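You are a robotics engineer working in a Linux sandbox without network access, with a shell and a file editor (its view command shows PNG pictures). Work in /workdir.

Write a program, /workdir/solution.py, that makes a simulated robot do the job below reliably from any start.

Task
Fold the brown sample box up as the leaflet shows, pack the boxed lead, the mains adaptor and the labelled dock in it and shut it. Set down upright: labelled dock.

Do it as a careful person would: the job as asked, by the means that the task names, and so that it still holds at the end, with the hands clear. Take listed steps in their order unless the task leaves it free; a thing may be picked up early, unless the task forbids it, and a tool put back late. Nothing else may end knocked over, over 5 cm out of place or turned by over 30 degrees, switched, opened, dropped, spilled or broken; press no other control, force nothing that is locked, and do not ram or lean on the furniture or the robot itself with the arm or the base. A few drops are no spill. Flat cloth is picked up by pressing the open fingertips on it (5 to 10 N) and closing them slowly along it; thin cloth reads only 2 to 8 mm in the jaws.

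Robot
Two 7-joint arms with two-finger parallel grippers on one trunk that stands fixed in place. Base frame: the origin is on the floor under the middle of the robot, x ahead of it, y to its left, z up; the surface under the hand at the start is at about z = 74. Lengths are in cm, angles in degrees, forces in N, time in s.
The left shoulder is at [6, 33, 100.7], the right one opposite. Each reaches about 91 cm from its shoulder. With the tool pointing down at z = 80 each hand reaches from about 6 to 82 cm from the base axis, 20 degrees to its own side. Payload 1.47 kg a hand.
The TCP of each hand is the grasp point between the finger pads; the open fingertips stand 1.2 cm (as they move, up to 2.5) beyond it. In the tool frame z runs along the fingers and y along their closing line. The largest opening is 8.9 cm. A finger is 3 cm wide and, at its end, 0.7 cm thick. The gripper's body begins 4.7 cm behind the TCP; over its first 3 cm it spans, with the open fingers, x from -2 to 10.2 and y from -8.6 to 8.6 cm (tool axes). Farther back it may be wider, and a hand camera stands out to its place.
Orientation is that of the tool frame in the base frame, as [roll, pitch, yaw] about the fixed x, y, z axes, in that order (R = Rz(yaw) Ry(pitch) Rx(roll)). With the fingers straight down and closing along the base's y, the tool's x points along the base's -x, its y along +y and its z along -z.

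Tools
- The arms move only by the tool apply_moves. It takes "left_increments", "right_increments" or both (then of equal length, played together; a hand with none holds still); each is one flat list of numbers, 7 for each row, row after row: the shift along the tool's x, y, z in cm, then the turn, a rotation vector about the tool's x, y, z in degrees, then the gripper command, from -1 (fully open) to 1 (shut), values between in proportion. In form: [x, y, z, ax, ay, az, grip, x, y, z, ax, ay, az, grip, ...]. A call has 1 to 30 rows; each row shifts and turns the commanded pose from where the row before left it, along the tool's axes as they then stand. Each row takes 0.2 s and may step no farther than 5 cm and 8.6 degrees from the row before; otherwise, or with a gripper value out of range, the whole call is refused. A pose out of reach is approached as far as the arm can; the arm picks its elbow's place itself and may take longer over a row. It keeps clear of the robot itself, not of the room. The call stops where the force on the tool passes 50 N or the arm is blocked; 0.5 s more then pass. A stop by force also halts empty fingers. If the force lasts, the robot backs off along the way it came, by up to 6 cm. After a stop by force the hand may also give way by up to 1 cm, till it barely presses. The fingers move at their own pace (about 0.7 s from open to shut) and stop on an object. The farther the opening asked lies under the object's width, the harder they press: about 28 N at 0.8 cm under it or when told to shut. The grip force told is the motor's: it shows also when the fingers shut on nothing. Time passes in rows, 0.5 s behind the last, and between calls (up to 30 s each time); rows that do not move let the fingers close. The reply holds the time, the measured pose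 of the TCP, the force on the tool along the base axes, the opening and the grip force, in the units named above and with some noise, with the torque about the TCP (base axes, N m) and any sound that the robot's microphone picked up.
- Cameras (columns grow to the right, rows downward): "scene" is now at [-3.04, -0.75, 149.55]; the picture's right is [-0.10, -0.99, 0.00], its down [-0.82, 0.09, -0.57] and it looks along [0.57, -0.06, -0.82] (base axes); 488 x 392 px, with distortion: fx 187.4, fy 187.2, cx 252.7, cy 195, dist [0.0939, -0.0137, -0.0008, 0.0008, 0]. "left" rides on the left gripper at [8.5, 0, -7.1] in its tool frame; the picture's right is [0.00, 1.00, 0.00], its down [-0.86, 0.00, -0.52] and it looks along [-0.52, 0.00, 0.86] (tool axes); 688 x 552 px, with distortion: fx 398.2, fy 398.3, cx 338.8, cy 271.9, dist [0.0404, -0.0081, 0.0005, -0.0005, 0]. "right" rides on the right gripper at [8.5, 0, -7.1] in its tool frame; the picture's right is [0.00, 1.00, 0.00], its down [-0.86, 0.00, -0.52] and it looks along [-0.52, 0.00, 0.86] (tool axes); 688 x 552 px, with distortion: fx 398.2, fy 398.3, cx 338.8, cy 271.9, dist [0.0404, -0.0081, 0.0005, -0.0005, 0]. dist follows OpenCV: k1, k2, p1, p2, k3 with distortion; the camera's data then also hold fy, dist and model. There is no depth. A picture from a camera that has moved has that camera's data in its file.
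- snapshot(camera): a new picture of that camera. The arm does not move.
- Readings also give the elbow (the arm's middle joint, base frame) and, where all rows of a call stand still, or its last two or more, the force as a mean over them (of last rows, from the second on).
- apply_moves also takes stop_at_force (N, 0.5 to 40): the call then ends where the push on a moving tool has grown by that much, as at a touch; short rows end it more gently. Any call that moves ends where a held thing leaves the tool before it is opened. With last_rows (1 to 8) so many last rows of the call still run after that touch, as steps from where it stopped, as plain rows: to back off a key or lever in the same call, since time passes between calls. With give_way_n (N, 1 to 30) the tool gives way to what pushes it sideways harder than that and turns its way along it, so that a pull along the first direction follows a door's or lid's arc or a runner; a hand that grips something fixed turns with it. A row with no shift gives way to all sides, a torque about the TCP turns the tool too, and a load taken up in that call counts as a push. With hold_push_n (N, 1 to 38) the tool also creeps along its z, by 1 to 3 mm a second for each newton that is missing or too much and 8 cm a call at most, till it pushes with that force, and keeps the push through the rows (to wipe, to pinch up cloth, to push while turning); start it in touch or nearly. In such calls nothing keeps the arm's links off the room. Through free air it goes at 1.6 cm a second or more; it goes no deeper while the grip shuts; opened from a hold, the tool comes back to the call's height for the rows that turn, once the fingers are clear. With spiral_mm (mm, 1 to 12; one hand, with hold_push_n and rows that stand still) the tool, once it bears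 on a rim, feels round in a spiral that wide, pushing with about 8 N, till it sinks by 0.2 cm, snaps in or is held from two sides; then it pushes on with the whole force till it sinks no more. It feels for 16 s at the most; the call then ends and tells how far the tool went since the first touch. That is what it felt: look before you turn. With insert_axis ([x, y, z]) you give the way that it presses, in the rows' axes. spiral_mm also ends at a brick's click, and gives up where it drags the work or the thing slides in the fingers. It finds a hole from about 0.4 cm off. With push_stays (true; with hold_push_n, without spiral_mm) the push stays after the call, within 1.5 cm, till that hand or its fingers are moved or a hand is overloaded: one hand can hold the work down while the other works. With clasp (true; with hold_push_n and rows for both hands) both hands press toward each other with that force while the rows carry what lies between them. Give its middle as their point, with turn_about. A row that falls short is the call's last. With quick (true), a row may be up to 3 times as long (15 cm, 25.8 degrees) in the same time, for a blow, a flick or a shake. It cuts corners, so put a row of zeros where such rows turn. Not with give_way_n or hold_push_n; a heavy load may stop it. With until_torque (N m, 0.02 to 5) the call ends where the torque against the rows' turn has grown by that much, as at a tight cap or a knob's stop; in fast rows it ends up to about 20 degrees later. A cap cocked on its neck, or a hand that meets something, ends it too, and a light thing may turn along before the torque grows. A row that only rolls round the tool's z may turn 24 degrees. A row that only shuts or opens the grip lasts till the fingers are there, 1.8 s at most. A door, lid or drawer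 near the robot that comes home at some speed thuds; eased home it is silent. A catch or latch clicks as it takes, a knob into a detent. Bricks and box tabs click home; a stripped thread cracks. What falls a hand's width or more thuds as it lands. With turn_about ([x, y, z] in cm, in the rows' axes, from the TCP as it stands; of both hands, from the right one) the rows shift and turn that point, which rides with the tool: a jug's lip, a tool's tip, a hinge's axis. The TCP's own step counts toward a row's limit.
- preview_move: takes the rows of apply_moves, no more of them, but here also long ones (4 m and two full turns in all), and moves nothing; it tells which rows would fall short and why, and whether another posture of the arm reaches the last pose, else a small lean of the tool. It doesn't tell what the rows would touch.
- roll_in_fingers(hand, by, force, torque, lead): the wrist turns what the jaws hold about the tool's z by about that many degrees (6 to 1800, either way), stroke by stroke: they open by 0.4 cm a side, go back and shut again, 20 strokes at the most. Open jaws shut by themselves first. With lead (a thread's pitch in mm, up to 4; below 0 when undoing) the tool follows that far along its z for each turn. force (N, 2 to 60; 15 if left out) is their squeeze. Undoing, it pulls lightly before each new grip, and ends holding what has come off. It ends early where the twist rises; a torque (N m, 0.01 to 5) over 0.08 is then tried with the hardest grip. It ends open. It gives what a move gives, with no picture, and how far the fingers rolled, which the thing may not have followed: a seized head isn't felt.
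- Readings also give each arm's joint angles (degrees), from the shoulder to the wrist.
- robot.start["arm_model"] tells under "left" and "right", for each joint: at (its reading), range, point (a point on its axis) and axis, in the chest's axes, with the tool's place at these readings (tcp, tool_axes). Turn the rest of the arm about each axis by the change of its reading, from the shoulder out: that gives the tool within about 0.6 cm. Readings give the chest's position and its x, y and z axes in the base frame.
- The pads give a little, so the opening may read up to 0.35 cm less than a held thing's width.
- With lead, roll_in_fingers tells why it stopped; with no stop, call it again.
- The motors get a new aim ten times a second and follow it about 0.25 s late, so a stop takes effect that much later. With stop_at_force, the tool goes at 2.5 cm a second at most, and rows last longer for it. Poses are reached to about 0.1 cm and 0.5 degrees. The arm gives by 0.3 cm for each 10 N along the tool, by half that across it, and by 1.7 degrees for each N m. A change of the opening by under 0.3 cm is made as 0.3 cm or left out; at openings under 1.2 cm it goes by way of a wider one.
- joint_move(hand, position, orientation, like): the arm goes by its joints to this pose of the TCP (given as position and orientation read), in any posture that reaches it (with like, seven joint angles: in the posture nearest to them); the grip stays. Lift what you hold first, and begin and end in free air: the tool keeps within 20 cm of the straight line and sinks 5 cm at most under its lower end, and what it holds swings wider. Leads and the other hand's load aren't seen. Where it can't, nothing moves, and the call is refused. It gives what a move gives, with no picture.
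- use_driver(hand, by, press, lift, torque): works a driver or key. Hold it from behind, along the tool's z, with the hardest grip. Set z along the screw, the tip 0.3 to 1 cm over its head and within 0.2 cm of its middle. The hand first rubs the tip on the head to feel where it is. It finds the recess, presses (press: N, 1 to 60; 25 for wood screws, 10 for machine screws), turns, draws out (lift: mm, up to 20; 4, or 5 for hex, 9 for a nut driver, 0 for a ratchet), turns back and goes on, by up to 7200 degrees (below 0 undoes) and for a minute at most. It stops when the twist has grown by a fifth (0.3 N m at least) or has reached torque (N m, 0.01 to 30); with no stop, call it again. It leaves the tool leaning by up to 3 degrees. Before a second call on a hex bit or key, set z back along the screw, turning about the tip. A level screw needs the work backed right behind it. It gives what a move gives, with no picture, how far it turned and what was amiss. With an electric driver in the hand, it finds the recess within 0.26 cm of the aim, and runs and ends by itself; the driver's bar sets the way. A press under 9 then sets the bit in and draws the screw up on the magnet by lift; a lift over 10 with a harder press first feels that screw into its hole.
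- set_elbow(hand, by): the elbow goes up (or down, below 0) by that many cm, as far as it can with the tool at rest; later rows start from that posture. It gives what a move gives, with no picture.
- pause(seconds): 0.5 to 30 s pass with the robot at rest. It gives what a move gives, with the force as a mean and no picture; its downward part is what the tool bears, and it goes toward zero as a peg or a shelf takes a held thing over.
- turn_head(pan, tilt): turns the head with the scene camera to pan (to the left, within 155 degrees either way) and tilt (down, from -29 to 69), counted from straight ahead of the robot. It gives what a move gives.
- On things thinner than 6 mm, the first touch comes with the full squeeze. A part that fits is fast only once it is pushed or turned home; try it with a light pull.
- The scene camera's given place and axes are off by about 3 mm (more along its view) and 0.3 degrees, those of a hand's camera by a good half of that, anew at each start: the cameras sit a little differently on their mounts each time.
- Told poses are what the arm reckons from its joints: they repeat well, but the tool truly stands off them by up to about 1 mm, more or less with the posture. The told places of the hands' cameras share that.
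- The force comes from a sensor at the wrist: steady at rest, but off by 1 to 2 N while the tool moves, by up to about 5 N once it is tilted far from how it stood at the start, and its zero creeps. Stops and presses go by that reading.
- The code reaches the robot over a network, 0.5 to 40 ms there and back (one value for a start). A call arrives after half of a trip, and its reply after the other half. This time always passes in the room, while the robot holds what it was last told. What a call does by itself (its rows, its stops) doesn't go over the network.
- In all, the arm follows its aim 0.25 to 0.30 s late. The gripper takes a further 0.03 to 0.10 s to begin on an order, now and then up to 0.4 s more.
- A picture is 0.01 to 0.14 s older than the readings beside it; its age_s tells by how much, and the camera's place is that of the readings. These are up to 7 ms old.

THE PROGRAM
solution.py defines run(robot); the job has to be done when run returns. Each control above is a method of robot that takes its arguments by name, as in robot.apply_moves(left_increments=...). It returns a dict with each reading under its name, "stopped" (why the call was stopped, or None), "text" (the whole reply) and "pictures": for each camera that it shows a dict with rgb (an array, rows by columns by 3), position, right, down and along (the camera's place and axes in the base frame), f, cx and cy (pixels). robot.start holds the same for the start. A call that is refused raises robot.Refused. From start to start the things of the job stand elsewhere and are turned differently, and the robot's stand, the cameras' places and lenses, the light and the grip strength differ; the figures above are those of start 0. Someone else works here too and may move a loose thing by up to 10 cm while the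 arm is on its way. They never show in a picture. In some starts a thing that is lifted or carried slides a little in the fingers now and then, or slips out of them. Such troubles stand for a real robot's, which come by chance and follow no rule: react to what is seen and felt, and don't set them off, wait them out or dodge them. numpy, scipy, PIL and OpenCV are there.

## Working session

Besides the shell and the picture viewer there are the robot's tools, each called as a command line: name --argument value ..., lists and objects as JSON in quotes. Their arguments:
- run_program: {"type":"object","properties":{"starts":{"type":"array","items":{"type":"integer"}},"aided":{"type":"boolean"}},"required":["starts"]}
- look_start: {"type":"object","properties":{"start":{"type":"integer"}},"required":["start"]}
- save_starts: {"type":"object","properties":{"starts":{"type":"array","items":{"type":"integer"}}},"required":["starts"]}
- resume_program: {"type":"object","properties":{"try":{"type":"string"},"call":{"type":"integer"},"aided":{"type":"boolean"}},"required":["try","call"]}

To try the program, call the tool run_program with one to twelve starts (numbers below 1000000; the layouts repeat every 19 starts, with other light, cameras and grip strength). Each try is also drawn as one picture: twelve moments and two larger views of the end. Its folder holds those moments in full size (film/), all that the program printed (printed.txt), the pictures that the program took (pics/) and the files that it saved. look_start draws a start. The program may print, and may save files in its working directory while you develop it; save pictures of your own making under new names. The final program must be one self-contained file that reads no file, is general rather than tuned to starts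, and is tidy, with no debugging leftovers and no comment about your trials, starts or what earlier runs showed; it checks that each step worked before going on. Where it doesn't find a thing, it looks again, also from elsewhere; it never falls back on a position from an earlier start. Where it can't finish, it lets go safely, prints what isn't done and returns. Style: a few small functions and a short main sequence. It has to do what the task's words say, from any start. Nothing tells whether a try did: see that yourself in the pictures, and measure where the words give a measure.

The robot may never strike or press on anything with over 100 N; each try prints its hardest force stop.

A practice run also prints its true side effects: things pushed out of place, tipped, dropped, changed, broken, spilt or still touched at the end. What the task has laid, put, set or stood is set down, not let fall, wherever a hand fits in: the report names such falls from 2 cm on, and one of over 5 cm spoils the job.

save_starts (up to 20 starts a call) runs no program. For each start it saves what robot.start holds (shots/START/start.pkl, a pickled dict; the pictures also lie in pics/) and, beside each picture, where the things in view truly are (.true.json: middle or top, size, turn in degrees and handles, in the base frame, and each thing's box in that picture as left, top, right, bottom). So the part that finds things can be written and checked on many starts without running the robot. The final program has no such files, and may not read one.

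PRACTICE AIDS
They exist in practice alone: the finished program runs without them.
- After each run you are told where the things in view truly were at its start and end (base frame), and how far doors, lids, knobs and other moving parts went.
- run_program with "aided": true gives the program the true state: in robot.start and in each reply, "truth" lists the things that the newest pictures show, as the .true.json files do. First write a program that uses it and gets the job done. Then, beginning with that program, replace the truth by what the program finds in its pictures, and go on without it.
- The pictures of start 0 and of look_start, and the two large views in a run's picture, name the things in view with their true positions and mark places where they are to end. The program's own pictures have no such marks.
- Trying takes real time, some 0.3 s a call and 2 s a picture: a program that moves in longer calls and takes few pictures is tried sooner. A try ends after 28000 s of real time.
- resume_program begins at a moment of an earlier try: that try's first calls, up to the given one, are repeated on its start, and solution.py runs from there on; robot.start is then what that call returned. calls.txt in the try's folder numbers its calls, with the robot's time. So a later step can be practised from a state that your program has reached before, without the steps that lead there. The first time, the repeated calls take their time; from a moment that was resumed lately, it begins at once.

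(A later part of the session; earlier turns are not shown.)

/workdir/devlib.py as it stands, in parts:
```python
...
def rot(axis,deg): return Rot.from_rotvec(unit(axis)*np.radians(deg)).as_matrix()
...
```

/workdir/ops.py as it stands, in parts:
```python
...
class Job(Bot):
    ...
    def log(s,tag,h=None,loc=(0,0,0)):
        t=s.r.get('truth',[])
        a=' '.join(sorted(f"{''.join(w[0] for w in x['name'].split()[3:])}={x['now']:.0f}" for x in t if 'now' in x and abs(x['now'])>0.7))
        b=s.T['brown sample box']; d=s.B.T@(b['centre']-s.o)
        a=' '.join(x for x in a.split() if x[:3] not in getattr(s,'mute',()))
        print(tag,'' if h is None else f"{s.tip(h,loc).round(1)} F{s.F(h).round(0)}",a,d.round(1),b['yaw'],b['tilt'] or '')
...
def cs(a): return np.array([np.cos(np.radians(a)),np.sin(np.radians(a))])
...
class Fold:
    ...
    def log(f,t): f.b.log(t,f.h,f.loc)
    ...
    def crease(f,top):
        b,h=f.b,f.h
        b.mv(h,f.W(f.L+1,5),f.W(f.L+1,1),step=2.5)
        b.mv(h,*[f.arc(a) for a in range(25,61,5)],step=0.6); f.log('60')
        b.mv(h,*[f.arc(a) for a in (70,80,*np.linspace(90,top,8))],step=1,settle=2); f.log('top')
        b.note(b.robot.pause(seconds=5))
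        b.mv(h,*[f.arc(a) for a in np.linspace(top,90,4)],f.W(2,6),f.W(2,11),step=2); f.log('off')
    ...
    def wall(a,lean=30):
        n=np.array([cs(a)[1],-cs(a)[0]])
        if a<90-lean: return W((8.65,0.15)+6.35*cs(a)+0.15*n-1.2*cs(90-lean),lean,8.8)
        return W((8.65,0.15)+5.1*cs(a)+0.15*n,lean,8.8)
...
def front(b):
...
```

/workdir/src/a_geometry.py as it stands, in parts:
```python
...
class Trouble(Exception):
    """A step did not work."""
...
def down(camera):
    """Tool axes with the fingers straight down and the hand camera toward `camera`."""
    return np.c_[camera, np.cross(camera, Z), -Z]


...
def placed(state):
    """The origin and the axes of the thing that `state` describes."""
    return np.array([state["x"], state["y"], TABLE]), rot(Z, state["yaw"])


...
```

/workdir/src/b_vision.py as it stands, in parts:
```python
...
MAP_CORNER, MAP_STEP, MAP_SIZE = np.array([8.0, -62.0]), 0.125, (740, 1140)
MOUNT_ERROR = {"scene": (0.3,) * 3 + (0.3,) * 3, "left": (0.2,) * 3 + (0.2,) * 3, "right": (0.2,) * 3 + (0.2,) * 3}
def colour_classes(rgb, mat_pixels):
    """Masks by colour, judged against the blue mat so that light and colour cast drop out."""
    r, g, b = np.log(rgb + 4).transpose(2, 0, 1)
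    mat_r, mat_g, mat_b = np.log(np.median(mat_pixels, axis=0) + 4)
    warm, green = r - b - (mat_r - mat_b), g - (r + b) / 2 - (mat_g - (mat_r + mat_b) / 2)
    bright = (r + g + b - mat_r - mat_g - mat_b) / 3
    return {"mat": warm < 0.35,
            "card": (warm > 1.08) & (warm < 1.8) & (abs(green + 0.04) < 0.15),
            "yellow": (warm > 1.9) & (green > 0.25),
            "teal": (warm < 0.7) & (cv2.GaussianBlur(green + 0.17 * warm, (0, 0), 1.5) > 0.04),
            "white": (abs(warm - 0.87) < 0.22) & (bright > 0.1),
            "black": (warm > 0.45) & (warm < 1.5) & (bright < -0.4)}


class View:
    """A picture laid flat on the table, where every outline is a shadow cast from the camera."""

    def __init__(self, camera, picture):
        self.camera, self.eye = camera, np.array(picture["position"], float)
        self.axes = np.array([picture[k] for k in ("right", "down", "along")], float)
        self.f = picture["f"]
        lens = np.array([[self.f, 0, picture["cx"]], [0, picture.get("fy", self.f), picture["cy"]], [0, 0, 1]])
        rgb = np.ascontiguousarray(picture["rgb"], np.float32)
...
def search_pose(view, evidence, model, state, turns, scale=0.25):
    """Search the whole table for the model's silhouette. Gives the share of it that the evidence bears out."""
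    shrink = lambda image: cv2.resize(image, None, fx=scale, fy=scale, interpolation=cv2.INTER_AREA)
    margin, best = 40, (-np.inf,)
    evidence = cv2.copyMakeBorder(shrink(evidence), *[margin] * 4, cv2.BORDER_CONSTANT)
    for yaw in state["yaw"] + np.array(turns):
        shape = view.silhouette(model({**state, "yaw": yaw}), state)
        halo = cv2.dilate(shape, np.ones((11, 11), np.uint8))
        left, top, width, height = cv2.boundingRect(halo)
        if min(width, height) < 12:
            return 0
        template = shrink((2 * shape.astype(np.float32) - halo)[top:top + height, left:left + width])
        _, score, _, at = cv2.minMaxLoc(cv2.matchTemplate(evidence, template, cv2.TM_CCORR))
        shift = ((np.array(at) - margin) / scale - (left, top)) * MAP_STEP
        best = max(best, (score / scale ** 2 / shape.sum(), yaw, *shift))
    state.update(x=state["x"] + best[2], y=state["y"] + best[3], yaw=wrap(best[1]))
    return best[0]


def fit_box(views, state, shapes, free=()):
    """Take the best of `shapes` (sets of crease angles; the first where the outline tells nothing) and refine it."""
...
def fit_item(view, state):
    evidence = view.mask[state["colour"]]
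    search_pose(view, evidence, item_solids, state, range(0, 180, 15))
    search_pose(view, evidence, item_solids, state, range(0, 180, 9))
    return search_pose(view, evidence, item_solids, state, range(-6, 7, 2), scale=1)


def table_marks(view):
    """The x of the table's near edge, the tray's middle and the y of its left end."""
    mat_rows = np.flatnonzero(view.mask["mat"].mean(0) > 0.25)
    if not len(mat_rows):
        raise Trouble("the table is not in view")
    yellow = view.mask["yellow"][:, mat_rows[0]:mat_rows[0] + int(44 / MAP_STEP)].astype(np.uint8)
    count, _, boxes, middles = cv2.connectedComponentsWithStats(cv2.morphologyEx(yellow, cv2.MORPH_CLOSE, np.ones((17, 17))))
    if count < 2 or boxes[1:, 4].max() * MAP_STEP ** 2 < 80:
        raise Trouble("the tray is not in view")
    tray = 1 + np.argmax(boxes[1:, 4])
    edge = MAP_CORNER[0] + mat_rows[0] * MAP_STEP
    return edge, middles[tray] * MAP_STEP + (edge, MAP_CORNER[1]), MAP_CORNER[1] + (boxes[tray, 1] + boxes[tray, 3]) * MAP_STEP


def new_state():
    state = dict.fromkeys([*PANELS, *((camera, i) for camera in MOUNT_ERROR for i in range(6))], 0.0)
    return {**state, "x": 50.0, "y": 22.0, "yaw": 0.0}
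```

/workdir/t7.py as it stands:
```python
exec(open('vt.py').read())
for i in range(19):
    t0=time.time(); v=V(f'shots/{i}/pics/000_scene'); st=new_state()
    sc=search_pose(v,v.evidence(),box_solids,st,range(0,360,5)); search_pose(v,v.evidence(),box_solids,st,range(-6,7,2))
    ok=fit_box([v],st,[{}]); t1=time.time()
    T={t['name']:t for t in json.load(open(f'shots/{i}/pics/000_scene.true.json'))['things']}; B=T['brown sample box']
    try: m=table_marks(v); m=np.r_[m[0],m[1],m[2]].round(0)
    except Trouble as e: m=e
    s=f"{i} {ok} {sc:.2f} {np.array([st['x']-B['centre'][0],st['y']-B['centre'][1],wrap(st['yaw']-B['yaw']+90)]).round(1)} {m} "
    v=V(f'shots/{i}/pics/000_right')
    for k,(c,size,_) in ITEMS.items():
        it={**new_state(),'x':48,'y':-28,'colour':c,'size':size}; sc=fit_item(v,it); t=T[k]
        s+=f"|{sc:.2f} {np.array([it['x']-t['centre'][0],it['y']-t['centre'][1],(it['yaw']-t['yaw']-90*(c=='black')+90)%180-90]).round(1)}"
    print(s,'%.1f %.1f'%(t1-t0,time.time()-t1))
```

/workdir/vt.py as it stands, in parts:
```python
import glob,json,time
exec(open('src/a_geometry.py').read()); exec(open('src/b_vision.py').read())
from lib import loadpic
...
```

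View /workdir/v.png

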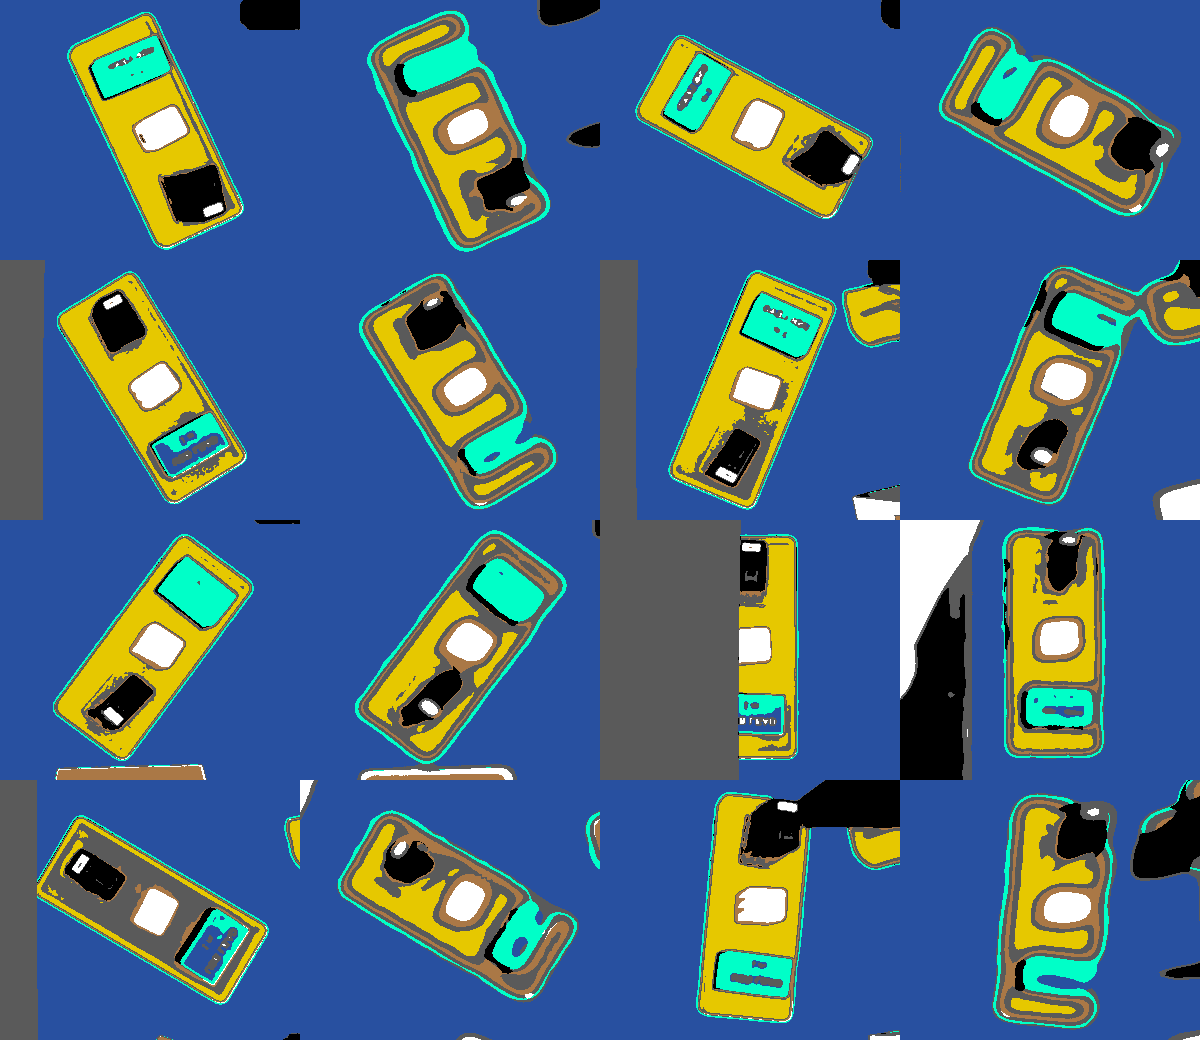

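```bash
cd /workdir && python3 - <<'E'
b=open('src/b_vision.py').read()
i=b.index('    bright = '); j=b.index('class View')
b=b[:i]+'''    level = np.log(rgb.max(2) + 4) - mat_b
    return {"mat": warm < 0.35,
            "card": (warm > 1.08) & (warm < 1.8) & (abs(green + 0.04) < 0.15),
            "yellow": (warm > 1.0) & (green > 0.1),
            "teal": (warm < 0.75) & (cv2.GaussianBlur(green + 0.17 * warm, (0, 0), 1.5) > 0.035),
            "white": (abs(warm - 0.87) < 0.25) & (level > -0.25),
            "black": (warm > 0.45) & (level < -0.6)}


def filled(mask, gap=13):
    """The mask without specks, hairlines and holes."""
    disc = lambda size: cv2.getStructuringElement(cv2.MORPH_ELLIPSE, (size, size))
    return cv2.morphologyEx(cv2.morphologyEx(mask, cv2.MORPH_OPEN, disc(4 + 1)), cv2.MORPH_CLOSE, disc(gap))


'''.replace('4 + 1','5')+b[j:]
b=b.replace('np.ones((11, 11), np.uint8)','np.ones((23, 23), np.uint8)').replace('< 12:','< 24:')
b=b.replace('evidence = view.mask[state["colour"]]','evidence = filled(view.mask[state["colour"]], 19)')
b=b.replace('def filled(mask, gap=13)','def filled(mask, gap)')
b=b.replace('cv2.morphologyEx(yellow, cv2.MORPH_CLOSE, np.ones((17, 17)))','filled(yellow, 45)')
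open('src/b_vision.py','w').write(b)
E
python3 t7.py
```

```text
0 True 1.01 [0.2 0.5 0.1] [ 30.  54. -32. -18.] |0.92 [ 0.1  0.1 -2. ]|0.84 [ 0.2  0.1 -2. ]|0.71 [-0.4  0.1 17. ] 0.6 0.7
1 True 1.01 [0.1 1.  0.4] [ 25.  49. -29. -17.] |0.91 [-0.3  0.1  4. ]|0.78 [-0.1 -0.2  4. ]|0.80 [-0.4  0.1 -8. ] 0.5 0.6
2 True 1.02 [0.5 0.3 0. ] [ 25.  51. -30. -24.] |0.91 [-0.3 -0.1  0. ]|0.85 [ 0.  -0.1 -5. ]|0.83 [ -0.3   0.  -13. ] 0.5 0.6
3 True 0.96 [ 0.5 -0.2  0.2] [ 30.  50. -39. -29.] |0.94 [-0.1 -0.2  1. ]|0.82 [ 0.1 -0.3 10. ]|0.69 [-0.4 -0.3 -6. ] 0.7 0.6
4 True 1.03 [ 0.4  0.4 -0.3] [ 20.  40. -30. -20.] |0.95 [ 0. -0. -1.]|0.94 [0.1 0.  1. ]|0.60 [42.5 12.4 38. ] 0.5 0.7
5 True 1.02 [0.1 0.6 0.6] [ 20.  44. -29. -16.] |0.69 [ 0.1 -0.4  4. ]|0.90 [ 0.  -0.2 -1. ]|0.62 [-0.6 -0.1 -3. ] 0.5 0.7
6 True 0.97 [-0.  -0.1 -0.5] [ 19.  52. -24. -13.] |0.91 [-0.1  0.1  4. ]|0.81 [-0. -0. -8.]|0.74 [-0.6 -0.2 10. ] 0.6 0.7
7 True 1.01 [0.3 0.1 0.5] [ 30.  54. -25. -13.] |0.88 [-0.3 -0.2  1. ]|0.76 [ -0.1  -0.3 -15. ]|0.76 [-0.3 -0.7  6. ] 0.6 0.7
8 True 1.00 [-0.  -0.3  0.5] [ 20.  29. -37. -22.] |0.35 [ 1.1 -1.2 30. ]|0.73 [ 0.2 -0.2  5. ]|0.60 [ 39.   -7.1 -69. ] 0.6 0.7
9 True 0.96 [-0.5  0.5  0.6] [ 19.  34. -18.  -8.] |0.93 [-0.1  0.1 -1. ]|0.85 [ 0.1 -0.1  0. ]|0.61 [ 38.5 -19.9  36. ] 0.5 0.7
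10 True 1.00 [ 0.2  0.3 -0.6] [ 40.  57. -29. -16.] |0.87 [ 0.2  0.1 -4. ]|0.69 [ 0.4 -0.1 75. ]|0.78 [ 0.   0.1 -7. ] 0.7 1.0
11 True 0.85 [0.9 0.3 0.7] [ 40.  65. -27. -17.] |0.63 [ -0.7  -1.  -36. ]|0.70 [  0.3  -0.3 -13. ]|0.79 [ -0.3  -0.3 -14. ] 0.6 0.6
12 True 0.99 [-0.   0.5  0.1] [ 24.  42. -30. -16.] |0.90 [-0.1  0.2  3. ]|0.82 [ 0.   0.1 -7. ]|0.70 [-0.3 -0.1  3. ] 0.5 0.7
13 True 1.02 [ 0.1 -0.2  0.3] [ 20.  46. -29. -17.] |0.57 [-0.3 -0.3 -1. ]|0.79 [0.1 0.  7. ]|0.83 [-0.5 -0.3 -7. ] 0.5 0.7
14 True 0.98 [-0.   0.4  0.4] [ 30.  52. -22. -11.] |0.91 [ 0.1 -0.  -1. ]|0.78 [ 0.6  0.1 -6. ]|0.77 [ 0.  -0.1 -9. ] 0.5 0.7
15 True 0.97 [-0.1  0.3 -0.4] [ 30.  62. -27. -13.] |0.90 [ 0.1 -0.1 -2. ]|0.80 [-0. -0. -9.]|0.66 [ 0.3 -0.3 -4. ] 0.5 0.7
16 True 1.02 [0.1 0.  0.2] [ 29.  47. -28. -14.] |0.94 [ 0.1 -0.1  0. ]|0.83 [ 0.1 -0.2 -5. ]|0.73 [ 0.1 -0.   9. ] 0.5 0.7
17 True 1.03 [ 0.7 -0.   0.4] [ 25.  43. -30. -24.] |0.71 [ 16.   39.9 -51. ]|0.68 [ 1.1 -0.2  4. ]|0.90 [ 0.2  0.1 -6. ] 0.5 0.7
18 True 1.02 [ 0.3  0.2 -0.6] [ 20.  48. -26. -15.] |0.91 [-0.1  0.2 -1. ]|0.82 [-0.1  0.1  2. ]|0.74 [0.2 0.1 8. ] 0.5 0.7
```

```bash
cd /workdir && python3 - <<'E'
b=open('src/b_vision.py').read()
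b=b.replace('''    evidence = filled(view.mask[state["colour"]], 19)
''','''    _, labels, boxes, _ = cv2.connectedComponentsWithStats(filled(view.mask[state["colour"]], 19).astype(np.uint8))
    evidence = (boxes[:, 4] * MAP_STEP ** 2 < 160)[labels].astype(np.float32)
''')
open('src/b_vision.py','w').write(b)
E
cat > src/c_arms.py <<'E'


# ---------------------------------------------------------------- arms

OPEN = 8.89
CLEAR = TABLE + 18              # height of the TCP at which a hand may travel
PARK = {"left": ((40, 58, 102), (-36, 0, 0, 90, 0, 85, -36)), "right": ((40, -36, 102), (-5, 0, 0, 90, 0, 85, -5))}


def reach(opening):
    """How far the fingertips stand beyond the TCP."""
    return np.sqrt(5.5 ** 2 - (3.5465 - (OPEN - opening) / 2) ** 2) - 2.99


def moved(pose, shift=0, turn=np.eye(3), pivot=0):
    """A pose (position, axes, opening) turned about a pivot and shifted."""
    return pivot + shift + turn @ (pose[0] - pivot), turn @ pose[1], pose[2]


def opened(pose, opening):
    return pose[0], pose[1], opening


def backed(pose, distance):
    return moved(pose, -distance * pose[1][:, 2])


def between(start, end, share):
    turn = Rotation.from_matrix(start[1].T @ end[1]).as_rotvec()
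    axes = start[1] @ Rotation.from_rotvec(share * turn).as_matrix()
    return start[0] + share * (end[0] - start[0]), axes, start[2] + share * (end[2] - start[2])


def increment(start, end):
    turn = Rotation.from_matrix(start[1].T @ end[1]).as_rotvec(degrees=True)
    return np.r_[start[1].T @ (end[0] - start[0]), turn, np.clip(1 - 2 * end[2] / OPEN, -1, 1)]


class Arms:
    """Moves the hands through poses in the base frame."""

    def __init__(self, robot):
        self.robot, self.reading = robot, dict(robot.start)
        self.aim = {hand: (*self.measured(hand), OPEN) for hand in PARK}

    def call(self, control, **arguments):
        try:
            reply = getattr(self.robot, control)(**arguments)
        except self.robot.Refused as refusal:
            raise Trouble(f"{control} was refused: {refusal}") from None
        self.reading = {**{k: v for k, v in self.reading.items() if "mean" not in k}, **reply}
        return reply

    def measured(self, hand):
        axes = Rotation.from_euler("xyz", self.reading[hand + "_orientation"], degrees=True).as_matrix()
        return np.array(self.reading[hand + "_position"], float), axes

    def force(self, hand):
        return np.array(self.reading.get(hand + "_mean force", self.reading[hand + "_force"]), float)

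    def sync(self, *hands):
        for hand in hands:
            self.aim[hand] = (*self.measured(hand), self.aim[hand][2])

    def rows(self, frames, step, turn):
        rows, last = [], self.aim
        for frame in frames:
            sizes = [abs(increment(last[hand], pose)) for hand, pose in frame.items()]
            count = int(max(max(np.linalg.norm(s[:3]) / step, np.linalg.norm(s[3:6]) / turn) for s in sizes) - 1e-6) + 1
            rows += [{hand: between(last[hand], pose, (i + 1) / count) for hand, pose in frame.items()} for i in range(count)]
            last = frame
        return rows

    def play(self, frames, step=3.0, turn=8.0, settle=0, carrying=False, **options):
        """Go through frames ({hand: pose}). True where the touch asked for in the options ended the move."""
        rows, self.heard = self.rows(frames + frames[-1:] * settle, step, turn), ""
        while rows:
            hands, poses = list(rows[0]), [self.aim] + rows[:30]
            increments = {hand + "_increments": np.ravel([increment(a[hand], b[hand]) for a, b in zip(poses, poses[1:])]).tolist()
                          for hand in hands}
            reply = self.call("apply_moves", **increments, **options)
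            stopped, short = reply["stopped"] or "", re.search(".*out of reach.*", reply["text"])
            self.heard += "".join(re.findall("heard:.*", reply["text"]))
            row = re.search(r"row (\d+)", stopped)
            done = min(int(row[1]) if row else 30, len(rows), 30)
            self.aim.update(rows[done - 1])
            rows = rows[done:]
            if stopped or short or "hold_push_n" in options:
                self.sync(*hands)
            if "as much as was asked" in stopped:
                return True
            if short or stopped and (carrying or "left the tool" not in stopped):
                raise Trouble(stopped or short[0])
            if stopped:
                rows = self.rows(rows or [poses[-1]], step, turn)
        return False

    def move(self, hand, *poses, **options):
        return self.play([{hand: pose} for pose in poses], **options)

    def grip(self, hand, opening):
        self.move(hand, opened(self.aim[hand], opening), settle=3)

    def rise(self, hand):
        if self.aim[hand][0][2] < CLEAR - 1:
            self.move(hand, moved(self.aim[hand], (CLEAR - self.aim[hand][0][2]) * Z), settle=1)
            self.sync(hand)

    def travel(self, hand, goal):
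        """Up, across and down; a wide turn goes by way of the camera pointing ahead."""
        self.rise(hand)
        start = self.aim[hand]
        over = moved(goal, max(start[0][2] - goal[0][2], CLEAR - goal[0][2], 0) * Z)
        via = [((start[0] + over[0]) / 2, down(X), goal[2])] if start[1][:, 0] @ goal[1][:, 0] < -0.3 else []
        self.move(hand, *via, over, goal, step=4, settle=1)

    def press(self, hand, pose, force):
        """Set the fingertips down on what lies just under `pose` and leave them pushing straight down."""
        self.travel(hand, moved(pose, 7 * Z))
        self.move(hand, pose, step=0.5, stop_at_force=10)
        if self.measured(hand)[0][2] > pose[0][2] + 1.5:
            raise Trouble("something is in the fingers' way")
        self.move(hand, self.aim[hand], settle=7, hold_push_n=force, push_stays=True, insert_axis=(-self.aim[hand][1][2]).tolist())

    def park(self, *hands):
        for hand in hands:
            if self.reading[hand + "_finger_force"] > 5 and self.reading[hand + "_opening"] > 0.15:
                self.grip(hand, min(self.reading[hand + "_opening"] + 2, OPEN))
            self.rise(hand)
        for hand in hands:
            position, posture = PARK[hand]
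            if np.linalg.norm(self.aim[hand][0] - position) > 2:
                self.travel(hand, moved(self.aim[hand], max(position[2] - self.aim[hand][0][2], 0) * Z))
                self.call("joint_move", hand=hand, position=list(position), orientation=[180, 0, 0], like=list(posture))
                self.sync(hand)
E
cat > src/d_job.py <<'E'


# ---------------------------------------------------------------- the robot at the box

class Job(Arms):
    """The arms together with what is known of the box and the table."""

    def __init__(self, robot):
        super().__init__(robot)
        self.state, self.shapes = new_state(), [{}]
        self.edge = self.tray = self.tray_end = None

    @property
    def far(self):
        """The sign of v on the side of the box away from the robot."""
        return -np.sign(self.state["yaw"])

    def hand(self, end):
        """The hand at the front (1) or back (-1) end of the box."""
        return "left" if end * self.state["yaw"] > 0 else "right"

    def end(self, hand):
        return 1 if hand == self.hand(1) else -1

    def point(self, point):
        origin, box = placed(self.state)
        return origin + box @ point

    def axis(self, direction):
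        return placed(self.state)[1] @ direction

    def pose(self, point, axes, opening=0.0, spot=(0, 0, 0)):
        """The pose that puts `spot` (tool axes, from the middle of the fingertips) at `point` (box axes)."""
        axes = self.axis(axes)
        return self.point(point) - axes @ (spot + reach(opening) * Z), axes, opening

    def finger(self, u, z, lean=0, opening=0.0, forward=0.0):
        """On the centre line, the jaws closing along u, the wrist leaning toward the front."""
        return self.pose((u, 0, z), rot(Y, lean) @ down(self.far * Y), opening, (0, self.far * forward, 0))

    def view(self, camera):
        return View(camera, self.call("snapshot", camera=camera)["pictures"][camera])

    def above(self, hand, u, camera=None):
        camera = self.end(hand) * X if camera is None else camera
        self.travel(hand, self.pose((u, 0, 24), down(camera)))
        return self.view(hand)

    def look(self, hand, u):
        """Measure the box from a hand above it and from the head."""
        if not fit_box([self.above(hand, u), self.view("scene")], self.state, self.shapes):
            raise Trouble("the box is not where it was")

    def survey(self):
        """With the hands out of the way, search the whole table for the box and the tray."""
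        self.park("left", "right")
        for pan, tilt in ((8, 55), (25, 50), (-10, 60)):
            self.call("turn_head", pan=pan, tilt=tilt)
            view = self.view("scene")
            for turns in (range(0, 360, 5) if self.edge is None else range(-40, 41, 5), range(-6, 7, 2)):
                search_pose(view, view.evidence(), box_solids, self.state, turns)
            marks = table_marks(view)
            if fit_box([view], self.state, self.shapes) and marks:
                self.edge, self.tray, self.tray_end = marks
                return
        raise Trouble("the box or the tray is not to be seen")

    def insist(self, action, done, tries=3, passable=None):
        """Repeat an action, which ends with a look, till its result shows; after trouble, find the box anew."""
        trouble = Trouble("it did not stay as it should")
        for attempt in range(tries):
            try:
                action(attempt)
            except Trouble as error:
                trouble = error
                print("Trying again:", error)
                self.survey()
                continue
            if done():
                return
        if not (passable or done)():
            raise trouble

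    def station(self, name):
        """Where the middle of the base is to lie, so that the hands reach and the card stays off the tray."""
        lid_to_tray = self.state["yaw"] > 0
        near = max(44, self.edge + 20)
        y = max(25, self.tray_end + 40) if lid_to_tray else max(21, self.tray_end + 26)
        lid_y, pack_y = (y, max(22, self.tray_end + 34)) if lid_to_tray else (self.tray_end + 18,) * 2
        return np.array({"near": (near, y), "work": (min(near, 48), y), "lid": (near, lid_y),
                         "pack": (max(43, self.edge + 7), pack_y)}[name])

    def astray(self, station):
        """The shift and the turn that would bring the box to a station; None if it is there."""
        shift = np.r_[self.station(station) - (self.state["x"], self.state["y"]), 0]
        turn = 90 * np.sign(self.state["yaw"]) - self.state["yaw"]
        return (shift, turn) if abs(shift).max() > 1.6 or abs(turn) > 4 else None

    def drag(self, hands, shift, turn, **options):
        middle = self.point((0, 0, 0))
        frames = [{hand: moved(self.aim[hand], share * shift, rot(Z, share * turn), middle) for hand in hands}
                  for share in np.linspace(0, 1, 7)[1:]]
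        self.play(frames, step=0.7, turn=2, settle=1, **options)
        self.state.update(x=middle[0] + shift[0], y=middle[1] + shift[1], yaw=self.state["yaw"] + turn)

    def slide_to(self, station):
        """Draw the card over the table under the fingertips of both hands."""
        for _ in range(4):
            if not (way := self.astray(station)):
                return
            for end, u in zip((1, -1), (2, -26) if self.state["yaw"] > 0 else (18, -10)):
                self.press(self.hand(end), self.finger(u, 0.8, 15 * end), 10)
            self.drag(PARK, *way, hold_push_n=10)
            self.survey()
        raise Trouble("the card does not slide to its place")

    def take_front_wall(self):
        self.park("right")
        self.look("left", 5 * self.end("left"))
        self.travel("left", self.finger(8.3, 9, opening=3.5))
        if self.move("left", self.finger(8.3, 2.5, opening=3.5), step=0.5, stop_at_force=8):
            raise Trouble("the fingers missed the front wall")
        self.grip("left", 0.3)
        if not 0.5 < self.reading["left_opening"] < 1.6:
            raise Trouble("the front wall is not in the fingers")

    def carry_to(self, station):
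        """Move the standing box by its front wall."""
        for _ in range(3):
            if not self.astray(station):
                return
            self.take_front_wall()
            if way := self.astray(station):
                self.drag(["left"], *way)
            self.grip("left", 3)
            self.survey()
        raise Trouble("the box does not come to its place")

    def hold(self, hand, u, force, v=0):
        """Pin the card to the table, leaning away from the other hand."""
        end = self.end(hand)
        self.rise(self.hand(-end))
        self.press(hand, self.pose((u, v, 0.7), rot(Y, 30 * end) @ down(end * X), spot=(1.6, 0, 0)), force)


class Panel:
    """A panel that lies on the table, worked by the back of the shut fingers."""

    def __init__(self, job, hand, crease, outward, length):
        self.job, self.hand, self.crease, self.outward, self.length = job, hand, np.array([*crease, 0]), outward, length
        self.axes = down(job.end(hand) * X if outward[1] else job.far * Y)
        self.back = -0.6 * np.sign(self.axes[:, 1] @ outward) * Y

    def at(self, r, z):
        return self.job.pose(self.crease + r * self.outward + z * Z, self.axes, spot=self.back)

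    def arc(self, angle):
        """The pose that holds the panel at this angle: by its edge while it is low, later by its face."""
        if angle < 90:
            r, z = self.length * cs(angle)
            return self.at(r + HALF + 0.3, max(0.5, z - 1.5))
        return self.at(*((0, HALF) + min(5, self.length - 0.6) * cs(angle) + HALF * cs(angle - 90)))

    def corner(self, side):
        position, axes, _ = self.job.aim[self.hand]
        return position + axes @ (self.back + 1.6 * side * X + reach(0) * Z)

    def prise(self, push=10):
        """Push on the edge, rock the finger so that a corner gets under it, and lift till the crease gives."""
        job, hand = self.job, self.hand
        outward, along = job.axis(self.outward), job.axis(self.axes[:, 0])
        swivel = np.cross(along, outward)
        corner = job.point(self.crease + (self.length + 0.9) * self.outward) - 1.6 * along
        start = moved(self.at(self.length + 0.9, 0.5), turn=rot(swivel, 5), pivot=corner)
        job.travel(hand, moved(start, 7 * Z))
        if job.move(hand, start, step=0.5, stop_at_force=8):
            raise Trouble("something is in the fingers' way")
        job.move(hand, start, settle=1)
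        zero = job.force(hand)
        on_table = {"hold_push_n": float(np.clip(4 + zero[2], 1, 8))}
        job.move(hand, moved(start, -0.4 * Z), settle=3, **on_table)
        for stroke in range(8):
            felt = job.force(hand) - zero
            lack = push - (felt @ outward - 0.4 * felt[2])
            if lack < 1.5:
                break
            job.move(hand, moved(job.aim[hand], -(min(0.6, 0.06 * lack) if stroke else 0.9) * outward), step=0.1, settle=1, **on_table)
        job.move(hand, moved(job.aim[hand], 0.1 * Z, rot(np.cross(Z, along), 10), self.corner(1)), turn=2.5)
        job.move(hand, moved(job.aim[hand], 0.1 * Z + 0.25 * outward, rot(swivel, -10), self.corner(-1)), turn=2.5)
        first = np.degrees(0.6 / self.length)
        shifts = [self.length * (cs(angle) - cs(first)) @ np.array([outward, Z]) for angle in np.linspace(first, 53, 16)[1:]]
        job.move(hand, *[moved(job.aim[hand], shift) for shift in shifts], step=0.6)
        job.move(hand, moved(job.aim[hand], 4 * outward), step=1, settle=1)
        job.sync(hand)

    def sweep(self, top):
        """Get behind the lifted edge and push the panel up to `top`."""
        job, hand = self.job, self.hand
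        job.move(hand, self.at(self.length + 1, 0.75 * self.length), self.at(self.length + 1, 1.2), step=2.5)
        job.move(hand, *map(self.arc, np.arange(25, top, 5)), self.arc(top), step=1, settle=2)

    def fold(self, top):
        """Bend the panel past where it is to rest, let the crease take, and draw the finger off."""
        self.sweep(top)
        self.job.call("pause", seconds=5)
        self.job.move(self.hand, *map(self.arc, np.linspace(top, 90, 4)), self.at(2, 6), self.at(2, 11), step=2)
E
cat > src/e_steps.py <<'E'


# ---------------------------------------------------------------- folding

def find_box(job):
    """Find the blank, lay it along the table's edge and learn from it how the cameras sit."""
    def action(_):
        job.slide_to("near")
        views = [job.view("scene")]
        for hand, u in zip(PARK, (2, -22) if job.state["yaw"] > 0 else (-14, 14)):
            views += [job.above(hand, u, camera) for camera in (X, job.far * Y, -X)]
            job.park(hand)
        mounts = {(camera, i): error for camera in MOUNT_ERROR for i, error in enumerate(MOUNT_ERROR[camera])}
        fitted = dict(job.state)
        if not fit_box(views, fitted, job.shapes, mounts):
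            raise Trouble("the blank has moved")
        job.state.update(fitted)
    job.survey()
    job.insist(action, lambda: True, passable=lambda: False)


def bend(job, name, panel, prepare, top, wanted, along=()):
    """Prise a flat panel up and fold it, farther each time, till it rests at the wanted angle."""
    def action(attempt):
        prepare()
        job.look(panel.hand, panel.crease[0])
        if job.state[name] < 10:
            panel.prise()
        panel.fold(top + min(2 * max(wanted + 2 - job.state[name], 0), 8) * (job.state[name] > 45))
        job.look(panel.hand, panel.crease[0])
    job.shapes = [{name: angle, **{other: -15 * (angle > 70) for other in along}} for angle in (0, 20, 40, 55, 70, 80, 90)]
    job.insist(action, lambda: job.state[name] >= wanted, 4, lambda: job.state[name] >= wanted - 6)


def fold_sides(job):
    end = job.end("left")
    for s, station in ((-job.far, "near"), (job.far, "work")):
        def prepare():
            job.slide_to(station)
            job.hold("right", -5 * end, 26)
        panel = Panel(job, "left", (3 * end, 11.15 * s), s * Y, 6.35)
        bend(job, ("side", s), panel, prepare, 160, 85, [("ear", e, s) for e in (1, -1)])


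def fold_ear(job, e, s):
    """Take an ear between the fingers from above and swing it in."""
    def fork(angle, height, opening):
        up = np.array([0, *(cs(job.state["side", s]) * (s, 1))])
        outward = rot(up, -e * s * angle) @ (e * X)
        camera = -s * job.far * outward
        return job.pose((8.32 * e, 11.15 * s, HALF) + 4 * outward + height * up, np.c_[camera, np.cross(camera, up), -up], opening)

    def action(_):
        job.slide_to("work")
        job.hold("right", -28 if job.state["yaw"] > 0 else 20, 15, -6 * s)
        job.look("left", 6 * e)
        angle = min(job.state["ear", e, s], 60)
        job.travel("left", fork(angle, 9, 5.5))
        if job.move("left", fork(angle, 3.5, 5.5), step=0.5, stop_at_force=8):
            raise Trouble("the fingers missed the ear")
        job.move("left", fork(angle, 3.5, 0.6), settle=4)
        job.move("left", *[fork(a, 3.5, 0.6) for a in np.linspace(angle, 145, 22)], settle=2)
        job.call("pause", seconds=6)
        job.move("left", *[fork(a, 3.5, 0.6) for a in np.linspace(145, 83, 9)], fork(83, 3.5, 2), fork(83, 11, 2), step=2)
        job.look("left", 6 * e)
    job.shapes = [{("ear", e, s): angle} for angle in (83, 25, 10, -5, -20, -35)]
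    job.insist(action, lambda: job.state["ear", e, s] > 60)


def fold_ears(job):
    for e in (job.end("left"), job.end("right")):
        for s in (1, -1):
            fold_ear(job, e, s)


def roll_inner_wall(job, hand):
    """With one finger outside the front wall, roll the inner wall down with the other and press its tabs home."""
    def outside(angle):
        return job.finger(*((8.65, HALF) + 5.1 * cs(angle) + HALF * cs(angle - 90)), 30, 8.8, 4.4)

    def rolled(angle):
        (u, z), lean = (7.9, 6.5) + 4 * cs(angle) + HALF * cs(angle - 90), (260 - angle) / 4
        opening = (8.9 - u) / cs(lean)[0]
        return job.finger(8.9, z - opening * cs(lean)[1], lean, opening, opening / 2)

    def slanted(z, opening):
        return job.pose((8.3, 2 * job.far, z), rot(X, 30 * job.far) @ down(job.far * Y), opening)

    start = min(job.state["front"], 60) - 12
    job.travel(hand, backed(outside(start), 9))
    job.move(hand, outside(start), step=1.5)
    job.move(hand, *map(outside, np.linspace(start, 88, 12)), job.finger(8.95, 5.1, 30, 5.8, 2.9), step=0.5, settle=3)
    job.move(hand, *map(rolled, range(180, 261, 5)), step=0.2, turn=2, settle=1)
    job.move(hand, moved(slanted(2.6, 1.9), job.axis(-0.4 * X)), step=0.5, turn=4, settle=1)
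    job.move(hand, slanted(2.4, 1.0), settle=3)
    zero, z, push = job.force(hand), 1.9, 0
    while z > -1.5 and push < 43 and "click" not in job.heard:
        z -= 0.3 if push < 30 else 0.2
        job.move(hand, slanted(z, 1.0 if push < 22 else 0.3), step=0.15, settle=2)
        push = np.linalg.norm(job.force(hand) - zero)
    job.move(hand, slanted(2.2, 0.3), settle=1)
    job.move(hand, slanted(2.2, 3.5), settle=3)


def seat_wall_top(job):
    job.press(job.hand(1), job.finger(7.9, 7.3), 30)
    job.rise(job.hand(1))


def fold_front(job):
    hand = job.hand(1)
    panel = Panel(job, hand, (8.65, 0), X, 12.95)

    def prepare():
        job.slide_to("work")
        job.hold(job.hand(-1), -4, 24)
        job.look(hand, 14)

    def raise_wall(_):
        prepare()
        if job.state["front"] < 5:
            panel.prise()
        panel.sweep(80)
        circle = [job.finger(*((8.6, 6.6) + 5 * cs(angle))) for angle in range(90, 219, 8)]
        job.move(hand, *circle, step=0.4, settle=2)
        job.move(hand, *circle[::-2], job.finger(14, 13), step=1.5)
        job.look(hand, 14)

    def roll(attempt):
        if attempt:
            prepare()
        if job.state["inner"] < 85:
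            roll_inner_wall(job, hand)
            job.look(hand, 8)

    stages = ((0, 0, 0), (10, 5, 0), (45, 8, 4), (52, 31, 55), (52, 37, 70), (90, 80, 100))
    job.shapes = [dict(zip(("front", "top", "inner"), angles)) for angles in stages]
    job.insist(raise_wall, lambda: job.state["front"] > 35 and job.state["top"] + job.state["inner"] > 55)
    job.insist(roll, lambda: job.state["front"] > 80, 4)
    seat_wall_top(job)
    job.state.update(front=90, top=90, inner=90)


def fold_back(job):
    """Tip the box back by its front wall, so that the table bends the back wall up."""
    def action(_):
        job.carry_to("work")
        job.take_front_wall()
        grip, hinge = job.aim["left"], job.point((-8.65, 0, HALF))
        tipped = [moved(grip, turn=rot(job.axis(Y), -angle), pivot=hinge) for angle in range(0, 81, 5)]
        job.move("left", *tipped, step=1.5)
        job.call("pause", seconds=4)
        job.move("left", *tipped[::-1], step=1.5, settle=1)
        job.grip("left", 3)
        job.survey()
    job.shapes = [{"back": angle} for angle in (20, 0, 10, 30, 40)]
    job.insist(action, lambda: job.state["back"] > 6)


def bend_lid(job):
    """Bend the flap and the wings while the front hand pins the lid."""
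    def pin(station, u, lean):
        job.carry_to(station)
        job.rise(job.hand(-1))
        job.press(job.hand(1), job.finger(u, 0.8, lean), 25)

    hand = job.hand(-1)
    bend(job, "flap", Panel(job, hand, (-31.26, 0), -X, 5.44), lambda: pin("lid", -23, 40), 102, 52)
    for s, station in ((-job.far, "lid"), (job.far, "pack")):
        bend(job, ("wing", s), Panel(job, hand, (-25.2, 10.7 * s), s * Y, 5.6), lambda: pin(station, -17.5, 25), 158, 87)
E
echo
```

```text
(no output)
```

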